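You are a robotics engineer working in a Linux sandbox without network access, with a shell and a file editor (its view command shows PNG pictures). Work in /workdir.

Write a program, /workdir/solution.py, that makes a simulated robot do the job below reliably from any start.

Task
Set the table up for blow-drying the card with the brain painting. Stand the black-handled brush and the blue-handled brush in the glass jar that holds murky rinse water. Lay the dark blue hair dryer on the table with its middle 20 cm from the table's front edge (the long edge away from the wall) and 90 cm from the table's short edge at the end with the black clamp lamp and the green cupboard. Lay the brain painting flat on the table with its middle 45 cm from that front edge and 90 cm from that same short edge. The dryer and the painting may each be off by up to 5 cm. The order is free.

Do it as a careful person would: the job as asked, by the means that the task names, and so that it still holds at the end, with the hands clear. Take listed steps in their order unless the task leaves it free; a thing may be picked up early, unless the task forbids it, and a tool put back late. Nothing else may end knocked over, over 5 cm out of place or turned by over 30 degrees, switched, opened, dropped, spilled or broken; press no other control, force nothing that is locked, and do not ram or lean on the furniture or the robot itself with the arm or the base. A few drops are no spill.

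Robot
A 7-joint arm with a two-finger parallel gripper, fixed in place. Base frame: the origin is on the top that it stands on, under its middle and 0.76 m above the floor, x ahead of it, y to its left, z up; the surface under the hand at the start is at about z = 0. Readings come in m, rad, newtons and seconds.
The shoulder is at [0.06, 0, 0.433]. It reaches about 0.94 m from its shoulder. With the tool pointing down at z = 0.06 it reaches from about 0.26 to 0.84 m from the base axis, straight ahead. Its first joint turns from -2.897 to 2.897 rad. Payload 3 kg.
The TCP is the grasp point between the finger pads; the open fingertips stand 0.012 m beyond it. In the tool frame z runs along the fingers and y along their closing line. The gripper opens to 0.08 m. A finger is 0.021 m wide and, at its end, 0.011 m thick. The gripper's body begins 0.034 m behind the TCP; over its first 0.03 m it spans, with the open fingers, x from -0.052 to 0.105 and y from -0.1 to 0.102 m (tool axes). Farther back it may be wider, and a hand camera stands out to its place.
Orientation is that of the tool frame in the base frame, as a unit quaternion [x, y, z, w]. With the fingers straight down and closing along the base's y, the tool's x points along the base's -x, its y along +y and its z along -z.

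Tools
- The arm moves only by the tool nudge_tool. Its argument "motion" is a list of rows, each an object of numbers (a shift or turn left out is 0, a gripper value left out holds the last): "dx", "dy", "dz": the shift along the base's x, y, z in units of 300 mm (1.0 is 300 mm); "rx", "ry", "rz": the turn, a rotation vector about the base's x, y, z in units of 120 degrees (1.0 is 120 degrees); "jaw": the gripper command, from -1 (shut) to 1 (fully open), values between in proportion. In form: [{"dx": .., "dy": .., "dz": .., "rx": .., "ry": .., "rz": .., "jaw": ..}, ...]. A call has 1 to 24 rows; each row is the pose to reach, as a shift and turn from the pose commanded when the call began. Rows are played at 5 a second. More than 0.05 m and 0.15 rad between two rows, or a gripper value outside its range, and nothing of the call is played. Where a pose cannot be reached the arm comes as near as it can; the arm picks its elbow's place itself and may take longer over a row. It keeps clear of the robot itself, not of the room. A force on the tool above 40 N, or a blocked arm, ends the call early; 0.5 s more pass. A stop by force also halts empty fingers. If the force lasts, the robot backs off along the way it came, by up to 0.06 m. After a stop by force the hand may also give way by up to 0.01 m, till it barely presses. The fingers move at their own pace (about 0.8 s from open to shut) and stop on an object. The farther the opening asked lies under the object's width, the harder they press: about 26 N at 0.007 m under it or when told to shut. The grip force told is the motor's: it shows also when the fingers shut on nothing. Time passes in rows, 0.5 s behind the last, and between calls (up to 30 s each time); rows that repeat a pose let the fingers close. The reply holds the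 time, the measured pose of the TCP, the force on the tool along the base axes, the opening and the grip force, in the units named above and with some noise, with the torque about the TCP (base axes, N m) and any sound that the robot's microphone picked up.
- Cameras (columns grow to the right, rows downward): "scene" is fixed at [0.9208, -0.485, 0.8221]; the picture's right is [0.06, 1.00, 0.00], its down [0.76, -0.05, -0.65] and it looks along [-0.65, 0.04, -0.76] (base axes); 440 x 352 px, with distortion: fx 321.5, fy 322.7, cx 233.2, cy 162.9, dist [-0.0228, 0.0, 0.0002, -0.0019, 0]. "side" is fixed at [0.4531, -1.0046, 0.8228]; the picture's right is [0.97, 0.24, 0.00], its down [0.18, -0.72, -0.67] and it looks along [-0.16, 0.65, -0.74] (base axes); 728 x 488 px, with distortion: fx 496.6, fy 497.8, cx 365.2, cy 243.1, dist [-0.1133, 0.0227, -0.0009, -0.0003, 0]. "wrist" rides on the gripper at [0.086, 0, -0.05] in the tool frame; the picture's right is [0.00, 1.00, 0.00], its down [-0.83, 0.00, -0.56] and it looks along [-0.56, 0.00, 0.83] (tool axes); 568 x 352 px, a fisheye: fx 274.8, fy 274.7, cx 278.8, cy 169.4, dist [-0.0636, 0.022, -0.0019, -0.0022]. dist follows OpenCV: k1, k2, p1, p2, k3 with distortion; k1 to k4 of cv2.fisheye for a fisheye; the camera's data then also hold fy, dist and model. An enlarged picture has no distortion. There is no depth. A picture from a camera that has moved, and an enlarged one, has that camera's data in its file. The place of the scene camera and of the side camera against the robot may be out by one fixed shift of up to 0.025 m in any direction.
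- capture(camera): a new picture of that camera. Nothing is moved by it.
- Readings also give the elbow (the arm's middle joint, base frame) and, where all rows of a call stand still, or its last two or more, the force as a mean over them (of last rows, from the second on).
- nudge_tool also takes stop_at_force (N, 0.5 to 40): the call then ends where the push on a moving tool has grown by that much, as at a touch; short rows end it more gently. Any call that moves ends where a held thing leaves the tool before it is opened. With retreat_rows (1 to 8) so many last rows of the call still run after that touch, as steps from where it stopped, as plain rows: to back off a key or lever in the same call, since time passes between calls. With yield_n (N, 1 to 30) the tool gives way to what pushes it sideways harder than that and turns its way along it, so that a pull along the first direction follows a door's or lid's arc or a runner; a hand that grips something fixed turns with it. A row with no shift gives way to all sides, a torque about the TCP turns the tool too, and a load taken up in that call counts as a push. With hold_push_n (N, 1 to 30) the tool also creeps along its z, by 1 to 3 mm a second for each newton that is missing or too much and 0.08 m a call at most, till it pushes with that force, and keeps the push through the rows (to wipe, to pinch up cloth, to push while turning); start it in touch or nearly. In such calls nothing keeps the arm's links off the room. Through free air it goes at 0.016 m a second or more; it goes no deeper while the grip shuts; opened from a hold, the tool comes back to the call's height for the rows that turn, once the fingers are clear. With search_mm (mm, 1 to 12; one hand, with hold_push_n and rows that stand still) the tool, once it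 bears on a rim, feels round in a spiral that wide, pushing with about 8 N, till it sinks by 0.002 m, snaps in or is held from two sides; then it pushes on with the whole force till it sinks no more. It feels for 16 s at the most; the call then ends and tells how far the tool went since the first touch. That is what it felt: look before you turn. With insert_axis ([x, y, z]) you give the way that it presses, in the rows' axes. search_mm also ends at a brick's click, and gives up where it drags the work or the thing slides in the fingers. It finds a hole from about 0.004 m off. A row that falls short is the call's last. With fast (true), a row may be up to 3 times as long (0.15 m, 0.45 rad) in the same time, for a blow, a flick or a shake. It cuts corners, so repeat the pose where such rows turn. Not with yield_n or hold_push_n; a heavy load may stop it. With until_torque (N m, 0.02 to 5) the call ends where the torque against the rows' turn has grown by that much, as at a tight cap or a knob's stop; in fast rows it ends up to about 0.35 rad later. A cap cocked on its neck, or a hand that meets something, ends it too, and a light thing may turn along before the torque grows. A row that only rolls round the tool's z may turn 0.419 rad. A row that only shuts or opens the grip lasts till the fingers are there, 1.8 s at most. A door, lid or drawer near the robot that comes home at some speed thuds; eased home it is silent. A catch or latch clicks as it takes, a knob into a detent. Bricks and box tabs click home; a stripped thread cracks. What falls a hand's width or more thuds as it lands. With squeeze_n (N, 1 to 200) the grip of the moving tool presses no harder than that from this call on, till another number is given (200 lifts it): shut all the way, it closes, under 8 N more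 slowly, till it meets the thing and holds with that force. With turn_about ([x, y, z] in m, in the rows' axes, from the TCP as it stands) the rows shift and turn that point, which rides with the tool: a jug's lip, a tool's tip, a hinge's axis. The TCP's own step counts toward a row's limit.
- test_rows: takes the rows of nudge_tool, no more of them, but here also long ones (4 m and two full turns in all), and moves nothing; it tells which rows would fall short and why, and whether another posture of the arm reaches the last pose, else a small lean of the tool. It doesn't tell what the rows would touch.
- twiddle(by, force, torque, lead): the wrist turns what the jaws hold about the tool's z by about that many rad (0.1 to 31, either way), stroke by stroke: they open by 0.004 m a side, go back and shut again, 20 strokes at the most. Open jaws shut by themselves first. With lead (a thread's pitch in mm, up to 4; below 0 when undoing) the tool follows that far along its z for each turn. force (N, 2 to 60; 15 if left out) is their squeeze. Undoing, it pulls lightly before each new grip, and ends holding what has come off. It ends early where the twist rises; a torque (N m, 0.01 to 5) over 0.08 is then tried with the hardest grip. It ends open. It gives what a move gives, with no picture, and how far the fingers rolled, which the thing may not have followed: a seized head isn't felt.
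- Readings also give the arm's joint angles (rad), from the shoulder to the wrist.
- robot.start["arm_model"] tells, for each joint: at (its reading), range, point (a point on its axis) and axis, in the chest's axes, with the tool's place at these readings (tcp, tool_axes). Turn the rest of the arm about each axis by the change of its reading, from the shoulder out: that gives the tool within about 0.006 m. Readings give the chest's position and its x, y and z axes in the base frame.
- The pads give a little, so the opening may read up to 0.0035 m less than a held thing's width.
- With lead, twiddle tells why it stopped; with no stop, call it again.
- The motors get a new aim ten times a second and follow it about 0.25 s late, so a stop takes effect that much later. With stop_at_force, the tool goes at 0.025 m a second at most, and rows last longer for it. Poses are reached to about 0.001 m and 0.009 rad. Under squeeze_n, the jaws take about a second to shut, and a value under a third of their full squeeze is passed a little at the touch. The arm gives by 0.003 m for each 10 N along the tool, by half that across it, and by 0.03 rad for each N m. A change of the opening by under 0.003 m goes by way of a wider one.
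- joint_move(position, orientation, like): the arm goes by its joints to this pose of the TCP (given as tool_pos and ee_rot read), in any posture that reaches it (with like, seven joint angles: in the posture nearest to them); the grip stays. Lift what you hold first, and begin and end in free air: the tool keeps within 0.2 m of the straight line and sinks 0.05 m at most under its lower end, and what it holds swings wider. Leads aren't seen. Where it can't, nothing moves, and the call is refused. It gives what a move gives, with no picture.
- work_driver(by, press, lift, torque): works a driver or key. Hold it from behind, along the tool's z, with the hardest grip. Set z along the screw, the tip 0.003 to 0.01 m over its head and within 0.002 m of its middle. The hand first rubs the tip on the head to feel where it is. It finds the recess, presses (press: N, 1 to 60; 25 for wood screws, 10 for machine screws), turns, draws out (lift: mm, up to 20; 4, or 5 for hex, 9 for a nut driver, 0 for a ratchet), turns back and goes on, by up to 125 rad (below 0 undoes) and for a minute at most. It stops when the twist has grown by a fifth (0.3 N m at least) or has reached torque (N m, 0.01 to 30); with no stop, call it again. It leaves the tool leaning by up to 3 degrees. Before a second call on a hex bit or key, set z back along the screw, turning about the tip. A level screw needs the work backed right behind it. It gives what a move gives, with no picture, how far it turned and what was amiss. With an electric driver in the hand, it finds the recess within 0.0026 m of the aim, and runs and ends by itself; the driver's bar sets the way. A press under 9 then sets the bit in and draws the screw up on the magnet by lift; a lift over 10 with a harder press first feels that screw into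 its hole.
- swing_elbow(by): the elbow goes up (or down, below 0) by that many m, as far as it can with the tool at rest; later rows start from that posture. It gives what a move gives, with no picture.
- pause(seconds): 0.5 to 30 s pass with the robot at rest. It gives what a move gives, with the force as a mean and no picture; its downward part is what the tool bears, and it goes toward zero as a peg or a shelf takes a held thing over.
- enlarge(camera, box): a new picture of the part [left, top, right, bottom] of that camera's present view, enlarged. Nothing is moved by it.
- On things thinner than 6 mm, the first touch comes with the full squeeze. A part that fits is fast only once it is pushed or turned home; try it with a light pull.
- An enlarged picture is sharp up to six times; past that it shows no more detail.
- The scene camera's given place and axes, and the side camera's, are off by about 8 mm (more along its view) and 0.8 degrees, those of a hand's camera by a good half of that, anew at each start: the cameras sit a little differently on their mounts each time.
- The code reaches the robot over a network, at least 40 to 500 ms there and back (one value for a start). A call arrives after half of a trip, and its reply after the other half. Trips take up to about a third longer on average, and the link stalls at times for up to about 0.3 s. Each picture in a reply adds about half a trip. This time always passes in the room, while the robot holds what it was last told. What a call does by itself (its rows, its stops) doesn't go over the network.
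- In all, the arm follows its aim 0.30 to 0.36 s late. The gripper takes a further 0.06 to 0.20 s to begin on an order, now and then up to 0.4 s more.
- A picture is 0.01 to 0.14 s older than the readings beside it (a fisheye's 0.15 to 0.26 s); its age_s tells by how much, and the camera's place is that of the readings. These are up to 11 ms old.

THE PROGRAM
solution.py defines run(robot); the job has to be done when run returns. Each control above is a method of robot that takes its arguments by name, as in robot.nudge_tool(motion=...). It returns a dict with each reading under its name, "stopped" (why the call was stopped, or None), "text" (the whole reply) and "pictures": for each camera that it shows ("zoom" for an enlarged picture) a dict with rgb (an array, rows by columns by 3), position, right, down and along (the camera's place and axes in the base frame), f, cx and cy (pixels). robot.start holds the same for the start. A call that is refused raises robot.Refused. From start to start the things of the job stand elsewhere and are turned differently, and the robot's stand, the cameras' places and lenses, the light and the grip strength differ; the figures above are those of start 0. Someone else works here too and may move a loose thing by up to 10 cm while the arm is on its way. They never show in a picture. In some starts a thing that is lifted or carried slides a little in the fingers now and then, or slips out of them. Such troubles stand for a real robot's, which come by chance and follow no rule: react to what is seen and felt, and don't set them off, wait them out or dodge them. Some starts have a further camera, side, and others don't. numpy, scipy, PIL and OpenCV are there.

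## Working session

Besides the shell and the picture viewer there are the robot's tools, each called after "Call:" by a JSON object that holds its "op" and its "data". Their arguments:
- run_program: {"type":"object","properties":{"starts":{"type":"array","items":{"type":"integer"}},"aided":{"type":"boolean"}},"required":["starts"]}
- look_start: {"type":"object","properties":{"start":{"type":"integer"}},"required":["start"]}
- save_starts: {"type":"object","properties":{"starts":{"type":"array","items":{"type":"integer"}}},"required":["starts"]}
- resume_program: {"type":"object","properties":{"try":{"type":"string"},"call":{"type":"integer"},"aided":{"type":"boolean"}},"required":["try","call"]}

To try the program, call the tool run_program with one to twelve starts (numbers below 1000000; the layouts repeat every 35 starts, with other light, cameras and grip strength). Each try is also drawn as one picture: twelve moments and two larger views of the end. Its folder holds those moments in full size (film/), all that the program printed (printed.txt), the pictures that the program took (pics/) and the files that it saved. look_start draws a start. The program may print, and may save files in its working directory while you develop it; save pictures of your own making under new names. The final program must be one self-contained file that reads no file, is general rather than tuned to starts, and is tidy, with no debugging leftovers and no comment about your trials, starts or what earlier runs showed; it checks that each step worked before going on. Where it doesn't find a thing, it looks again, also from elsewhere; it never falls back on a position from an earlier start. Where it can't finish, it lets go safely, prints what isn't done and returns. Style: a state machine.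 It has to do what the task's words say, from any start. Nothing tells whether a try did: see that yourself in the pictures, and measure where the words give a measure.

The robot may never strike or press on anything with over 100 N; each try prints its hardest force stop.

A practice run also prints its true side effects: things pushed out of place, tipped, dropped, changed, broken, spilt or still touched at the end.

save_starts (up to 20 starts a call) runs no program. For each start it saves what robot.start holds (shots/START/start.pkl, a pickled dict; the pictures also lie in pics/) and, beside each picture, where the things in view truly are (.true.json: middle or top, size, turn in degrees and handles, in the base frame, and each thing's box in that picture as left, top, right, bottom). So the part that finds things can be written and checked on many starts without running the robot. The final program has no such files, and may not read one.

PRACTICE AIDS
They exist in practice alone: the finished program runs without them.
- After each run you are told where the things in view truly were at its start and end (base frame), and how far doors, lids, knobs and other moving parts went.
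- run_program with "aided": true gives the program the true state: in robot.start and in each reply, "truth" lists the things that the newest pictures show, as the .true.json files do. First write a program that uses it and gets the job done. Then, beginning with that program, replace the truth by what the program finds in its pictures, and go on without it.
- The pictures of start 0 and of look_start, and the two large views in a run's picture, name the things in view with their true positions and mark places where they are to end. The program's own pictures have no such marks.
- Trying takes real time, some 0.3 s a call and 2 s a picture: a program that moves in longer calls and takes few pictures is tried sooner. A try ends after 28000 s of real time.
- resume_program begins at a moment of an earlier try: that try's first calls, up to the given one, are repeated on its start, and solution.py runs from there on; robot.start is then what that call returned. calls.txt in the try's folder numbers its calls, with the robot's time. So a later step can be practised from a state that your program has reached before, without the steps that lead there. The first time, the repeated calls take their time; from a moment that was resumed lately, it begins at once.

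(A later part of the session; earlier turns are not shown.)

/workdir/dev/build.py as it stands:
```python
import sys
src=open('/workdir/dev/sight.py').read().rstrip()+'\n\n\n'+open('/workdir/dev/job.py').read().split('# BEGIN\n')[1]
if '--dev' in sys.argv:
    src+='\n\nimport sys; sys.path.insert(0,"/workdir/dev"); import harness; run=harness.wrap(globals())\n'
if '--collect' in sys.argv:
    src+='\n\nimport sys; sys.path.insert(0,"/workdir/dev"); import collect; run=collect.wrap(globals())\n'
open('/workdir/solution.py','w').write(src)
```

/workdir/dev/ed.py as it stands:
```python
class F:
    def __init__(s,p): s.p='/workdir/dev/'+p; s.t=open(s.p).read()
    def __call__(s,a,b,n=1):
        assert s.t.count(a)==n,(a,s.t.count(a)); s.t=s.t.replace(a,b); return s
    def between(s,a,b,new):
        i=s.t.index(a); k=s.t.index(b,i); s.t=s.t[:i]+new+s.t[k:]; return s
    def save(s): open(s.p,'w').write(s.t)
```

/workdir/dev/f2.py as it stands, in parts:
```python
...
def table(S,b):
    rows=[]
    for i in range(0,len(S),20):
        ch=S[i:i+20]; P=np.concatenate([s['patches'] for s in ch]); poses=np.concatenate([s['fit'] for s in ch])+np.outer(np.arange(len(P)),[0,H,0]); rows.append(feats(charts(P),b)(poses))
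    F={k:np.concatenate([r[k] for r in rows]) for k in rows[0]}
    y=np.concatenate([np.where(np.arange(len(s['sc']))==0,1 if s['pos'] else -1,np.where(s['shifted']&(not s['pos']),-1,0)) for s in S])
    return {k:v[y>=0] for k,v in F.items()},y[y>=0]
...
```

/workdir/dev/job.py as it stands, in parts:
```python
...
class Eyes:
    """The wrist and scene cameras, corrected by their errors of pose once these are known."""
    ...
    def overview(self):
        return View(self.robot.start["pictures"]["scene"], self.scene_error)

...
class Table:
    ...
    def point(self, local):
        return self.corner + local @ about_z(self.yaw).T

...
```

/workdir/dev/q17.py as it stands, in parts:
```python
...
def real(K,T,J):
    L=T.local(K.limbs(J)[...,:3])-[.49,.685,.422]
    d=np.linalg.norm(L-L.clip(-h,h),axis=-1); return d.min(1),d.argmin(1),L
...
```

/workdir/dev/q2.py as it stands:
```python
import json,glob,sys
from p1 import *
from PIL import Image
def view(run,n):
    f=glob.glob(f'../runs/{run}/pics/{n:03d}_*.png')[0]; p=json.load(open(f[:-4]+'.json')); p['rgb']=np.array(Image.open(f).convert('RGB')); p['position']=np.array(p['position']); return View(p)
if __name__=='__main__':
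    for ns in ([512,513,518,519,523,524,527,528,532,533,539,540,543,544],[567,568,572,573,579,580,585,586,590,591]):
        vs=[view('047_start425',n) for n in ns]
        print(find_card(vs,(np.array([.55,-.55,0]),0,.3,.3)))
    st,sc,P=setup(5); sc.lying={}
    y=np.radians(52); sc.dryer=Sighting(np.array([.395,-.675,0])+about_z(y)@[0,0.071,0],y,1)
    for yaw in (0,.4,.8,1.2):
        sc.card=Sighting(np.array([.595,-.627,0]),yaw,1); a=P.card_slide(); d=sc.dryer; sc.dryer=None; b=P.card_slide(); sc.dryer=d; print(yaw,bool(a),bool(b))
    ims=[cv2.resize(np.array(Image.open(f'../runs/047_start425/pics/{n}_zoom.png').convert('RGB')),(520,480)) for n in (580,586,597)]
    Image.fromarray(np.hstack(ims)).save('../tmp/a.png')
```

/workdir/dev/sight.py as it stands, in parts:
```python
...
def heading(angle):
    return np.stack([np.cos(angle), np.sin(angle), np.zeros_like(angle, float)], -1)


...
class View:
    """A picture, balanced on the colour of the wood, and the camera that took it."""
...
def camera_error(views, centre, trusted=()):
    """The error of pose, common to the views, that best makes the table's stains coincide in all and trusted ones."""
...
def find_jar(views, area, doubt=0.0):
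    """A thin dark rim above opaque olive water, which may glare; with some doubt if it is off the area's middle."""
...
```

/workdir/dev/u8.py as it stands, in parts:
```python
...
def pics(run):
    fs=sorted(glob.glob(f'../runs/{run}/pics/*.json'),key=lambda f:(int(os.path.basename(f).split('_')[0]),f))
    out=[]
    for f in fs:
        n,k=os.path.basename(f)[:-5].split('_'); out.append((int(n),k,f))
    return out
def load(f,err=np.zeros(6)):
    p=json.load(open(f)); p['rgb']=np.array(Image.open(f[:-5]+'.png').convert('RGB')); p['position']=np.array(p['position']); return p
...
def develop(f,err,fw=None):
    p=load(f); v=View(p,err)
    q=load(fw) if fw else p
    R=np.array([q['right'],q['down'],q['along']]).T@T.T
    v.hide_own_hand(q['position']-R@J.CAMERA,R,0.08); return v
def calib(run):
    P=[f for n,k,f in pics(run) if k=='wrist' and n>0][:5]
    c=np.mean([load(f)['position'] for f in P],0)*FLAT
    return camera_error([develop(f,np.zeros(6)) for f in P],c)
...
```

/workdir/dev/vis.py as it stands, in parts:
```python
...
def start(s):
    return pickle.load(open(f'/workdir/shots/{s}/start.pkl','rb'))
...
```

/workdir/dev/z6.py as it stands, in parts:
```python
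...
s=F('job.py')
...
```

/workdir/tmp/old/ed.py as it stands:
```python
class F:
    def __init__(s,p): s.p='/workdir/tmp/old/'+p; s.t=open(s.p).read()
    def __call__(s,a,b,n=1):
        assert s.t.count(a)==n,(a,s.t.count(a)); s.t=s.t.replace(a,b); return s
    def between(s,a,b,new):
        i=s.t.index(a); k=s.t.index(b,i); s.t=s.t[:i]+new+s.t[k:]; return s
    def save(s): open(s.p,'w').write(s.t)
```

View /workdir/tmp/m608.png

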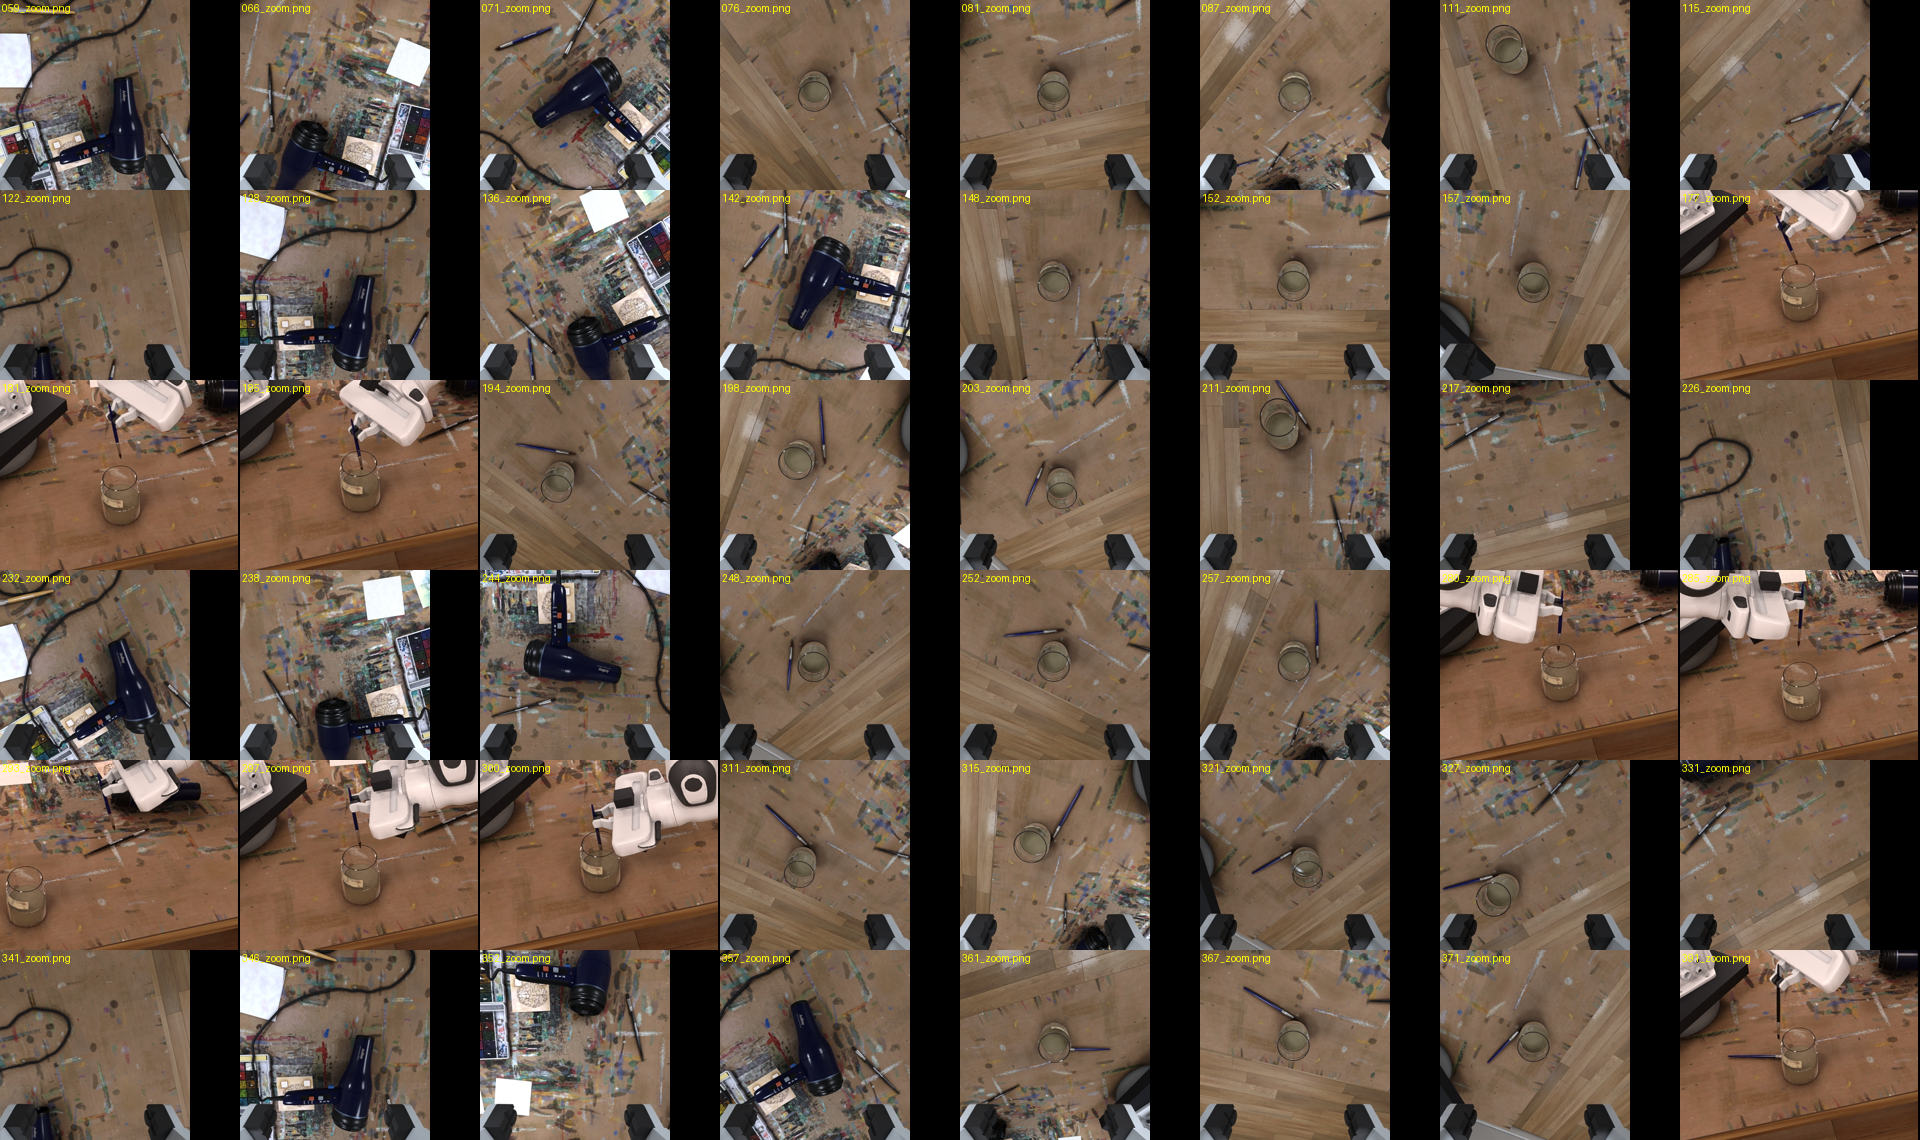

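```bash
cd /workdir/dev && cat u8.py; grep -n "def camera_error" -A32 sight.py; grep -n "^class Eyes" -A42 job.py; grep -n "^class View" -A30 sight.py; sed -n 845,868p job.py
```

```text
from q2 import *
import job as J, re, os
def pics(run):
    fs=sorted(glob.glob(f'../runs/{run}/pics/*.json'),key=lambda f:(int(os.path.basename(f).split('_')[0]),f))
    out=[]
    for f in fs:
        n,k=os.path.basename(f)[:-5].split('_'); out.append((int(n),k,f))
    return out
def load(f,err=np.zeros(6)):
    p=json.load(open(f)); p['rgb']=np.array(Image.open(f[:-5]+'.png').convert('RGB')); p['position']=np.array(p['position']); return p
T=np.array([[0,1,0],[-.829,0,-.559],[-.559,0,.829]]).T
def develop(f,err,fw=None):
    p=load(f); v=View(p,err)
    q=load(fw) if fw else p
    R=np.array([q['right'],q['down'],q['along']]).T@T.T
    v.hide_own_hand(q['position']-R@J.CAMERA,R,0.08); return v
def calib(run):
    P=[f for n,k,f in pics(run) if k=='wrist' and n>0][:5]
    c=np.mean([load(f)['position'] for f in P],0)*FLAT
    return camera_error([develop(f,np.zeros(6)) for f in P],c)
def surveys(run):
    P=pics(run); groups=[]; cur=[]
    i=0
    while i<len(P)-1:
        if P[i][1]=='wrist' and P[i+1][1]=='zoom' and P[i+1][0]==P[i][0]+1 and P[i][0]>0:
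            cur.append((P[i],P[i+1])); i+=2
        else:
            if len(cur)>=5: groups.append(cur)
            cur=[]; i+=1
    return groups
if __name__=='__main__':
    tiles=[]
    for run,ks in (('067_start458',(2,3,4,6,8,10)),('068_start493',(0,3,4,5))):
        err=calib(run); print(run,err,len(surveys(run)))
        for k in ks:
            g=surveys(run)[k][:5]
            close=[develop(z[2],err,w[2]) for w,z in g]
            area=(np.array([0.24,-0.64,0]),-np.pi/4,0.2,0.2)
            cord=find_cord(close,area); b=find_brush(close,area,BRUSHES[0])
            if not b: print('none'); continue
            c=b.place+0.004*UP
            ch=[Chart((c,0.,0.12,0.12),0.004,0.001).paint(close,lambda col,i=i:col[...,i]).map for i in range(3)]
            im=np.nan_to_num(np.stack(ch,-1)).clip(0,255).astype('u1').copy()
            d=J.gap(np.pad(cord,((0,0),(0,1)))[:,None],J.as_seen(J.brush_shape(BRUSHES[0],0.0),b))
            for p,e in zip(cord,d):
                x,y=(((p-c)[:2]+0.12)/0.001).round().astype(int)
                cv2.circle(im,(int(x),int(y)),1,(0,255,0) if e>0.012 else (255,255,0) if e>0.006 else (255,0,0),-1)
            im=im[::-1].copy(); cv2.putText(im,f'{run[-3:]} {g[0][0][0]}',(3,14),0,.5,(255,255,255)); tiles.append(im)
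    while len(tiles)%5: tiles.append(tiles[0]*0)
    Image.fromarray(np.vstack([np.hstack(tiles[i:i+5]) for i in range(0,len(tiles),5)])).save('../tmp/a.png')
127:def camera_error(views, centre, trusted=()):
128-    """The error of pose, common to the views, that best makes the table's stains coincide in all and trusted ones."""
129-    step, half = 0.002, 0.45
130-    grid = plane(centre, 0.0, half, half, step)
131-    everyone = [*views, *trusted]
132-    maps = [shade(view.colours(grid)) for view in everyone]
133-    inside = [cv2.erode(np.isfinite(image).astype(np.uint8), np.ones((25, 25))) for image in maps]
134-    maps = [np.nan_to_num(128 + 400 * (smooth(image, 1) - smooth(image, 6)), nan=128).clip(0, 255).astype(np.uint8)
135-            for image in maps]
136-    matches = []
137-    for a, b in itertools.combinations(range(len(everyone)), 2):
138-        marks = cv2.goodFeaturesToTrack(maps[a], 150, 0.02, 10, mask=inside[a] & inside[b])
139-        if a >= len(views) or marks is None:
140-            continue
141-        found, tracked, residue = cv2.calcOpticalFlowPyrLK(maps[a], maps[b], marks, None, winSize=(21, 21), maxLevel=3)
142-        good = (tracked[:, 0] > 0) & (residue[:, 0] < 13) & (np.linalg.norm(found - marks, axis=-1)[:, 0] < 30)
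143-        matches += [((a, b), np.column_stack([pair * step, [0, 0]])) for pair in np.hstack([marks, found])[good]]
144-    if len(matches) < 60:
145-        return None
146-    seen_by, stains = (np.array(column) for column in zip(*matches))
147-    places, axes = (np.array([getattr(view, name) for view in everyone])[seen_by] for name in ("place", "axes"))
148-    rays = np.einsum("npij,npj->npi", axes, grid[0, 0] + stains - places)
149-    suspect = seen_by[..., None] < len(views)
150-
151-    def gaps(error):
152-        origin = places + suspect * (error[:3] @ axes)
153-        turned = np.where(suspect, rays @ Rotation.from_rotvec(error[3:]).as_matrix(), rays)
154-        ray = np.einsum("npi,npij->npj", turned, axes)
155-        hit = origin - ray * (origin[..., 2:] / ray[..., 2:])
156-        return np.append((hit[:, 0] - hit[:, 1])[:, :2], 0.1 * error)
157-
158-    fit = least_squares(gaps, np.zeros(6))
159-    for scale in (0.01, 0.003, 0.001):
219:class Eyes:
220-    """The wrist and scene cameras, corrected by their errors of pose once these are known."""
221-
222-    def __init__(self, robot, arm):
223-        self.robot, self.arm = robot, arm
224-        self.wrist_error = self.scene_error = np.zeros(6)
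225-
226-    def shoot(self, zoom=False):
227-        """A wrist picture with the hand's state."""
228-        self.arm.settle()
229-        if zoom:
230-            lens = self.robot.start["pictures"]["wrist"]
231-            box = np.tile([lens["cx"], lens["cy"]], 2) + lens["f"] * np.array([-0.55, -0.55, 0.55, 0.45])
232-            picture = self.robot.enlarge(camera="wrist", box=box.astype(int).tolist())["pictures"]["zoom"]
233-        else:
234-            picture = self.robot.capture(camera="wrist")["pictures"]["wrist"]
235-        return picture, self.arm.position, self.arm.rotation, self.arm.opening
236-
237-    def develop(self, shot):
238-        view = View(shot[0], self.wrist_error)
239-        view.hide_own_hand(*shot[1:])
240-        return view
241-
242-    def wrist(self, zoom=False):
243-        return self.develop(self.shoot(zoom))
244-
245-    def overview(self):
246-        return View(self.robot.start["pictures"]["scene"], self.scene_error)
247-
248-    def scene(self, centre, radius):
249-        """The scene camera's enlarged view of a region, without the hand and its nearer finger."""
250-        self.arm.settle()
251-        whole = self.overview()
252-        pixel, half = whole.pixels(centre[None])[0], whole.lens["f"] * radius / np.linalg.norm(centre - whole.place)
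253-        box = np.concatenate([pixel - half, pixel + half]).clip(0, np.tile(whole.rgb.shape[1::-1], 2))
254-        reply = self.robot.enlarge(camera="scene", box=box.astype(int).tolist())
255-        view = View(reply["pictures"]["zoom"], self.scene_error)
256-        side = np.sign((view.place - self.arm.position) @ self.arm.rotation[:, 1])
257-        for low, high in np.concatenate([HAND, (FINGER + [0.0, self.arm.opening / 2, 0.0]) * [1, side, 1]]):
258-            view.hide(self.arm.position + combinations(*zip(low, high)).T @ self.arm.rotation.T)
259-        return view
260-
261-
53:class View:
54-    """A picture, balanced on the colour of the wood, and the camera that took it."""
55-
56-    def __init__(self, picture, error=np.zeros(6)):
57-        """The error of the camera's pose is a shift and a turn in its own axes."""
58-        self.lens = picture
59-        axes = np.array([picture[key] for key in ("right", "down", "along")], float)
60-        self.place = picture["position"] + error[:3] @ axes
61-        self.axes = Rotation.from_rotvec(error[3:]).as_matrix() @ axes
62-        rgb = picture["rgb"].astype(np.float32)
63-        red, green, blue = np.moveaxis(rgb, -1, 0)
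64-        wood = (red > 1.1 * green) & (green > 1.1 * blue) & (red > 50)
65-        gain = WOOD / np.median(rgb[wood], 0) if wood.mean() > 0.1 else 1.0
66-        self.rgb = (rgb * gain).astype(np.float32)
67-
68-    def hide(self, points, limit=1.3):
69-        """Blank out the convex hull of the points."""
70-        pixels = self.pixels(points, limit)
71-        if (pixels != UNSEEN).all():
72-            cv2.fillConvexPoly(self.rgb, cv2.convexHull(pixels.astype(np.int32)), (np.nan,) * 3)
73-
74-    def hide_own_hand(self, position, rotation, opening):
75-        outline = np.array([(x, opening / 2 + y, z) for x in (-0.013, 0.013) for y, z in (
76-            (-0.003, 0.015), (0.014, 0.015), (-0.003, -0.04), (0.03, -0.014), (0.04, -0.04))])
77-        palm = np.array([(x, y, z) for x in (-0.02, 0.02) for y in (0.0, 0.05, 0.11) for z in (-0.032, -0.06)])
78-        for part, side in itertools.product((outline, palm), (1, -1)):
79-            self.hide(position + (part * [1, side, 1]) @ rotation.T, limit=np.pi)
80-
81-    def hide_spheres(self, spheres):
82-        for centre, radius in zip(spheres[:, :3], spheres[:, 3]):
83-            ray = unit(centre - self.place)
            if self.face(spot, 0.45, self.direction + np.radians([yaw, yaw - 15, yaw + 15])):
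                self.table_shots.append(self.eyes.shoot())
        self.eyes.wrist_error = np.zeros(6)
        error = camera_error([self.eyes.develop(shot) for shot in self.table_shots], ahead @ [0.4, -0.2, 0])
        if error is None:
            raise Failure("the wrist camera's views of the table do not agree")
        self.eyes.wrist_error = error
        views = [self.eyes.develop(shot) for shot in self.table_shots]
        front = find_edge(views, (ahead @ [0.35, -0.42, 0], self.direction, 0.35, 0.25), np.radians(span(25, 0.5)))
        if not front:
            raise Failure("the table's front edge is not in sight")
        along, across = heading(front.yaw), heading(front.yaw + np.pi / 2)
        foot = (front.place @ across) * across
        for back, inward, yaw in ((0.15, 0.05, 180), (0.1, 0.1, 135)):
            if self.face(foot - back * along + inward * across, 0.42, front.yaw + np.radians([yaw, yaw + 20]), 0.3):
                views.append(self.eyes.wrist())
        short = find_edge(views, (foot - 0.25 * along + 0.1 * across, front.yaw - np.pi / 2, 0.09, 0.3), np.zeros(1))
        if not short:
            raise Failure("the table's short edge is not in sight")
        self.scene.table = Table(foot + (short.place @ along) * along, front.yaw)
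        error = camera_error([self.eyes.overview()], self.scene.table.point([0.7, 0.25, 0]), views)
        if error is not None:
            self.eyes.scene_error = error
        return State.SURVEY
```

```bash
cd /workdir/dev && cat > z8.py <<'E'
from u8 import *
np.set_printoptions(precision=4,suppress=True)
run='086_start608'
err=calib(run); print('err',err)
P={n:f for n,k,f in pics(run)}
true=np.array([-0.008,-0.388,0])
print('wrist',J.find_jar([View(load(P[n])) for n in (76,81,87)],(true,0.,.16,.16)))
for e in (err,np.zeros(3)):
  for n in (177,181,185,280,285,297,300):
    v=View(load(P[n]),e); s=J.find_jar([v],(true,0.,.16,.16),doubt=0.35)
    print(n,s and (s.place-true,round(s.score,2)))
E
timeout 100 python3 z8.py
```

```text
err [ 0.0049 -0.0017  0.0061  0.0029 -0.0004  0.0029]
wrist None
177 (array([0.0435, 0.024 , 0.    ]), np.float64(0.53))
181 (array([0.0435, 0.024 , 0.    ]), np.float64(0.53))
185 (array([0.0435, 0.0238, 0.    ]), np.float64(0.51))
280 (array([0.0435, 0.024 , 0.    ]), np.float64(0.51))
285 (array([0.0435, 0.024 , 0.    ]), np.float64(0.53))
297 (array([0.0435, 0.024 , 0.    ]), np.float64(0.52))
300 (array([0.0394, 0.021 , 0.    ]), np.float64(0.37))Traceback (most recent call last):
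  File "/workdir/dev/z8.py", line 10, in <module>
    v=View(load(P[n]),e); s=J.find_jar([v],(true,0.,.16,.16),doubt=0.35)
  File "/workdir/dev/sight.py", line 61, in __init__
    self.axes = Rotation.from_rotvec(error[3:]).as_matrix() @ axes
                ~~~~~~~~~~~~~~~~~~~~^^^^^^^^^^^
  File "scipy/spatial/transform/_rotation.pyx", line 1280, in scipy.spatial.transform._rotation.Rotation.from_rotvec
ValueError: Expected `rot_vec` to have shape (3,) or (N, 3), got (0,)
```

```bash
cd /workdir/dev && sed -n 158,166p sight.py; cat > z8.py <<'E'
from u8 import *
np.set_printoptions(precision=4,suppress=True)
run='086_start608'
err=calib(run); print('err',err)
P={n:f for n,k,f in pics(run) if n>0}
S=[f for n,k,f in pics(run) if k=='scene'][0]
true=np.array([-0.008,-0.388,0])
print('wrist',J.find_jar([develop(P[n],err) for n in (76,81,87)],(true,0.,.16,.16)))
views=[develop(P[n],err) for n in (6,11,16,19,23,27,32)]
c=np.array([0.389,-0.672,0])-0.2*heading(-np.pi/4)+0.05*heading(np.pi/4)
se=camera_error([View(load(S))],c,views); print('scene err',se)
for e in (se,np.zeros(6)):
  if e is None: continue
  print('overview',J.find_jar([View(load(S),e)],(true,0.,.16,.16)))
  for n in (177,280):
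    v=View(load(P[n]),e); s=J.find_jar([v],(true,0.,.16,.16),doubt=0.35)
    print(n,s and (s.place-true,round(s.score,2)))
print(json.load(open(S)))
E
timeout 100 python3 z8.py
```

```text
    fit = least_squares(gaps, np.zeros(6))
    for scale in (0.01, 0.003, 0.001):
        fit = least_squares(gaps, fit.x, loss="cauchy", f_scale=scale)
    return fit.x if np.median(np.abs(fit.fun)) < 0.001 else None


def ramp(value, zero, one):
    return np.clip((value - zero) / (one - zero), 0.0, 1.0)

err [ 0.0049 -0.0017  0.0061  0.0029 -0.0004  0.0029]
wrist Sighting(place=array([-0.0078, -0.3895,  0.    ]), yaw=np.float64(0.0), score=np.float64(0.7434558967749277), side=1)
scene err None
overview Sighting(place=array([ 0.034 , -0.3569,  0.    ]), yaw=np.float64(0.0), score=np.float64(0.4758040267560217), side=1)
177 (array([0.0414, 0.03  , 0.    ]), np.float64(0.48))
280 (array([0.0416, 0.03  , 0.    ]), np.float64(0.46))
{'position': [-0.6348, -0.8502, 0.9415], 'right': [0.5236, -0.852, 0.0], 'down': [-0.5121, -0.3147, -0.7992], 'along': [0.6809, 0.4184, -0.601], 'f': 488.7, 'cx': 233.2, 'cy': 162.9, 'fy': 490.5, 'dist': [-0.0228, 0.0, 0.0002, -0.0019, 0], 'model': 'radial', 'age_s': 0.096}
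```

```bash
cd /workdir/dev && python3 - <<'E'
from ed import *
s=F('job.py')
s('''        error = camera_error([self.eyes.overview()], self.scene.table.point([0.7, 0.25, 0]), views)
        if error is not None:
            self.eyes.scene_error = error
''','''        self.eyes.correct_scene_camera(self.scene.table.point([0.7, 0.25, 0]), views)
''')
s('''    def scene(self, centre, radius):
''','''    def correct_scene_camera(self, centre, views):
        """Match the overview to the wrist's views. A large error is only found from a first guess that is near it."""
        for shift in sorted(itertools.product((0.0, -0.025, 0.025), (0.0, -0.02, 0.02, -0.04, 0.04)), key=np.linalg.norm):
            guess = np.pad(shift, (0, 4))
            error = camera_error([View(self.robot.start["pictures"]["scene"], guess)], centre, views)
            if error is not None:
                self.scene_error = guess + error
                return

    def scene(self, centre, radius):
''')
s.save()
E
cat > z9.py <<'E'
from u8 import *
import time, types, multiprocessing as mp
np.set_printoptions(precision=3,suppress=True,linewidth=200)
cv2.setNumThreads(1)
def one(run):
    t=time.time()
    L=pics(run); err=calib(run)
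    if err is None: return run+' nowrist'
    S=[f for n,k,f in L if k=='scene'][0]
    z=min(n for n,k,f in L if k=='zoom')
    views=[develop(f,err) for n,k,f in L if k=='wrist' and 0<n<z-1]
    other=int(run.split('start')[1])%35 in (2,16,19,21,26)
    yaw,g=(np.pi/4,np.array([0.531,0.248,0])) if other else (-np.pi/4,np.array([0.389,-0.672,0]))
    c=g-0.2*heading(yaw)+0.05*heading(yaw+np.pi/2)
    e=J.Eyes(types.SimpleNamespace(start={'pictures':{'scene':load(S)}}),None)
    count=[0]; real=camera_error
    def ce(*a): count[0]+=1; return real(*a)
    J.camera_error=ce
    e.correct_scene_camera(c,views)
    out=f'{run} tries {count[0]} {e.scene_error}'
    if count[0]>1:
        j=J.find_jar([e.overview()],(c,yaw,.5,.3)); out+=f' jar {j and j.place}'
    return out+f' {time.time()-t:.0f}s'
runs=['086_start608']+[os.path.basename(r) for r in sorted(glob.glob('../runs/08[0126]_*'),reverse=True) if '608' not in r][:35]
with mp.Pool(2) as p:
    for o in p.imap(one,runs): print(o,flush=True)
E
OMP_NUM_THREADS=1 OPENBLAS_NUM_THREADS=1 timeout 60 python3 z9.py
```

```text
086_start608 tries 3 [-0.002  0.013 -0.02   0.02  -0.008 -0.012] jar [-0.008 -0.39   0.   ] 3s
086_start620 tries 1 [ 0.006  0.016  0.007 -0.006 -0.003  0.011] 1s
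086_start616 tries 1 [ 0.005  0.01  -0.003 -0.005  0.014  0.006] 1s
086_start615 tries 1 [-0.003  0.017  0.018  0.012 -0.004 -0.011] 1s
086_start613 tries 1 [ 0.002  0.001  0.006 -0.003 -0.001  0.005] 1s
086_start611 tries 1 [-0.002  0.016  0.014 -0.005 -0.002 -0.   ] 1s
086_start604 tries 1 [-0.003  0.006 -0.017 -0.014 -0.005 -0.006] 1s
086_start600 tries 1 [ 0.004  0.007  0.012 -0.016  0.02  -0.001] 1s
086_start598 tries 1 [-0.007  0.001  0.001 -0.002  0.004 -0.004] 1s
086_start597 tries 1 [-0.005  0.001 -0.01  -0.008 -0.002  0.01 ] 1s
086_start591 tries 1 [-0.01   0.    -0.004  0.016  0.01   0.003] 1s
086_start586 tries 1 [-0.003  0.012  0.011  0.006  0.01   0.001] 1s
082_start9867 tries 1 [ 0.002  0.005  0.002  0.008 -0.01   0.011] 1s
082_start8759 tries 1 [-0.     0.015  0.001  0.01  -0.01   0.009] 1s
082_start7651 tries 1 [-0.004  0.008  0.011 -0.     0.004 -0.001] 1s
082_start6543 tries 1 [-0.005  0.003 -0.     0.005 -0.007 -0.013] 1s
082_start5435 tries 1 [-0.     0.009  0.012 -0.003  0.012  0.007] 1s
082_start4327 tries 1 [ 0.005  0.006  0.006  0.001  0.007 -0.007] 1s
082_start3219 tries 1 [ 0.012  0.003 -0.008 -0.004 -0.004 -0.006] 1s
082_start2111 tries 1 [ 0.003  0.002 -0.005 -0.004 -0.013  0.016] 1s
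082_start13191 tries 1 [ 0.007 -0.006  0.02   0.011  0.004  0.002] 1s
082_start12083 tries 1 [ 0.006 -0.001  0.015  0.001  0.012  0.015] 1s
082_start10975 tries 1 [-0.006  0.012  0.008  0.002  0.014  0.006] 1s
082_start1003 tries 1 [-0.006 -0.004  0.012 -0.007  0.002  0.009] 1s
081_start576 nowrist
080_start561 nowrist
numpy/_core/fromnumeric.py:3860: RuntimeWarning: Mean of empty slice.
  return _methods._mean(a, axis=axis, dtype=dtype,
numpy/_core/_methods.py:144: RuntimeWarning: invalid value encountered in scalar divide
  ret = ret.dtype.type(ret / rcount)
```

```bash
cd /workdir/dev && python3 - <<'E'
from ed import *
s=F('job.py')
s('''        for shift in sorted(itertools.product((0.0, -0.025, 0.025), (0.0, -0.02, 0.02, -0.04, 0.04)), key=np.linalg.norm):
            guess = np.pad(shift, (0, 4))
''','''        shifts = itertools.product((0.0, -0.025, 0.025), (0.0, -0.02, 0.02, -0.04, 0.04))
        for shift in sorted(shifts, key=np.linalg.norm):
            guess = np.pad(shift, (0, 4))
''')
s('''                self.scene_error = guess + error
''','''                self.scene_error, self.scene_corrected = guess + error, True
''')
s('''        self.wrist_error = self.scene_error = np.zeros(6)
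''','''        self.wrist_error = self.scene_error = np.zeros(6)
        self.scene_corrected = False
''')
s('''        """Where a view shows the jar, if that is not its known place."""
''','''        """Where the scene camera shows the jar, if that is not its known place and the camera can be trusted."""
        if not self.eyes.scene_corrected:
            return None
''')
s.save()
E
OMP_NUM_THREADS=1 timeout 8 python3 z9.py 2>/dev/null | head -3; cd .. && python3 dev/build.py && python3 -c "import solution" && cp solution.py tmp/sol_v18.py && md5sum solution.py && awk 'length>120' solution.py | wc -l && diff tmp/sol_v17.py solution.py
```

```text
086_start608 tries 3 [-0.002  0.013 -0.02   0.02  -0.008 -0.012] jar [-0.008 -0.39   0.   ] 3s
086_start620 tries 1 [ 0.006  0.016  0.007 -0.006 -0.003  0.011] 1s
086_start616 tries 1 [ 0.005  0.01  -0.003 -0.005  0.014  0.006] 1s
b63493226eb5c40f3589b297838825b9  solution.py
0
747a748
>         self.scene_corrected = False
770a772,781
>     def correct_scene_camera(self, centre, views):
>         """Match the overview to the wrist's views. A large error is only found from a first guess that is near it."""
>         shifts = itertools.product((0.0, -0.025, 0.025), (0.0, -0.02, 0.02, -0.04, 0.04))
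>         for shift in sorted(shifts, key=np.linalg.norm):
>             guess = np.pad(shift, (0, 4))
>             error = camera_error([View(self.robot.start["pictures"]["scene"], guess)], centre, views)
>             if error is not None:
>                 self.scene_error, self.scene_corrected = guess + error, True
>                 return
> 
1388,1390c1399
<         error = camera_error([self.eyes.overview()], self.scene.table.point([0.7, 0.25, 0]), views)
<         if error is not None:
<             self.eyes.scene_error = error
---
>         self.eyes.correct_scene_camera(self.scene.table.point([0.7, 0.25, 0]), views)
1507c1516,1518
<         """Where a view shows the jar, if that is not its known place."""
---
>         """Where the scene camera shows the jar, if that is not its known place and the camera can be trusted."""
>         if not self.eyes.scene_corrected:
>             return None
```

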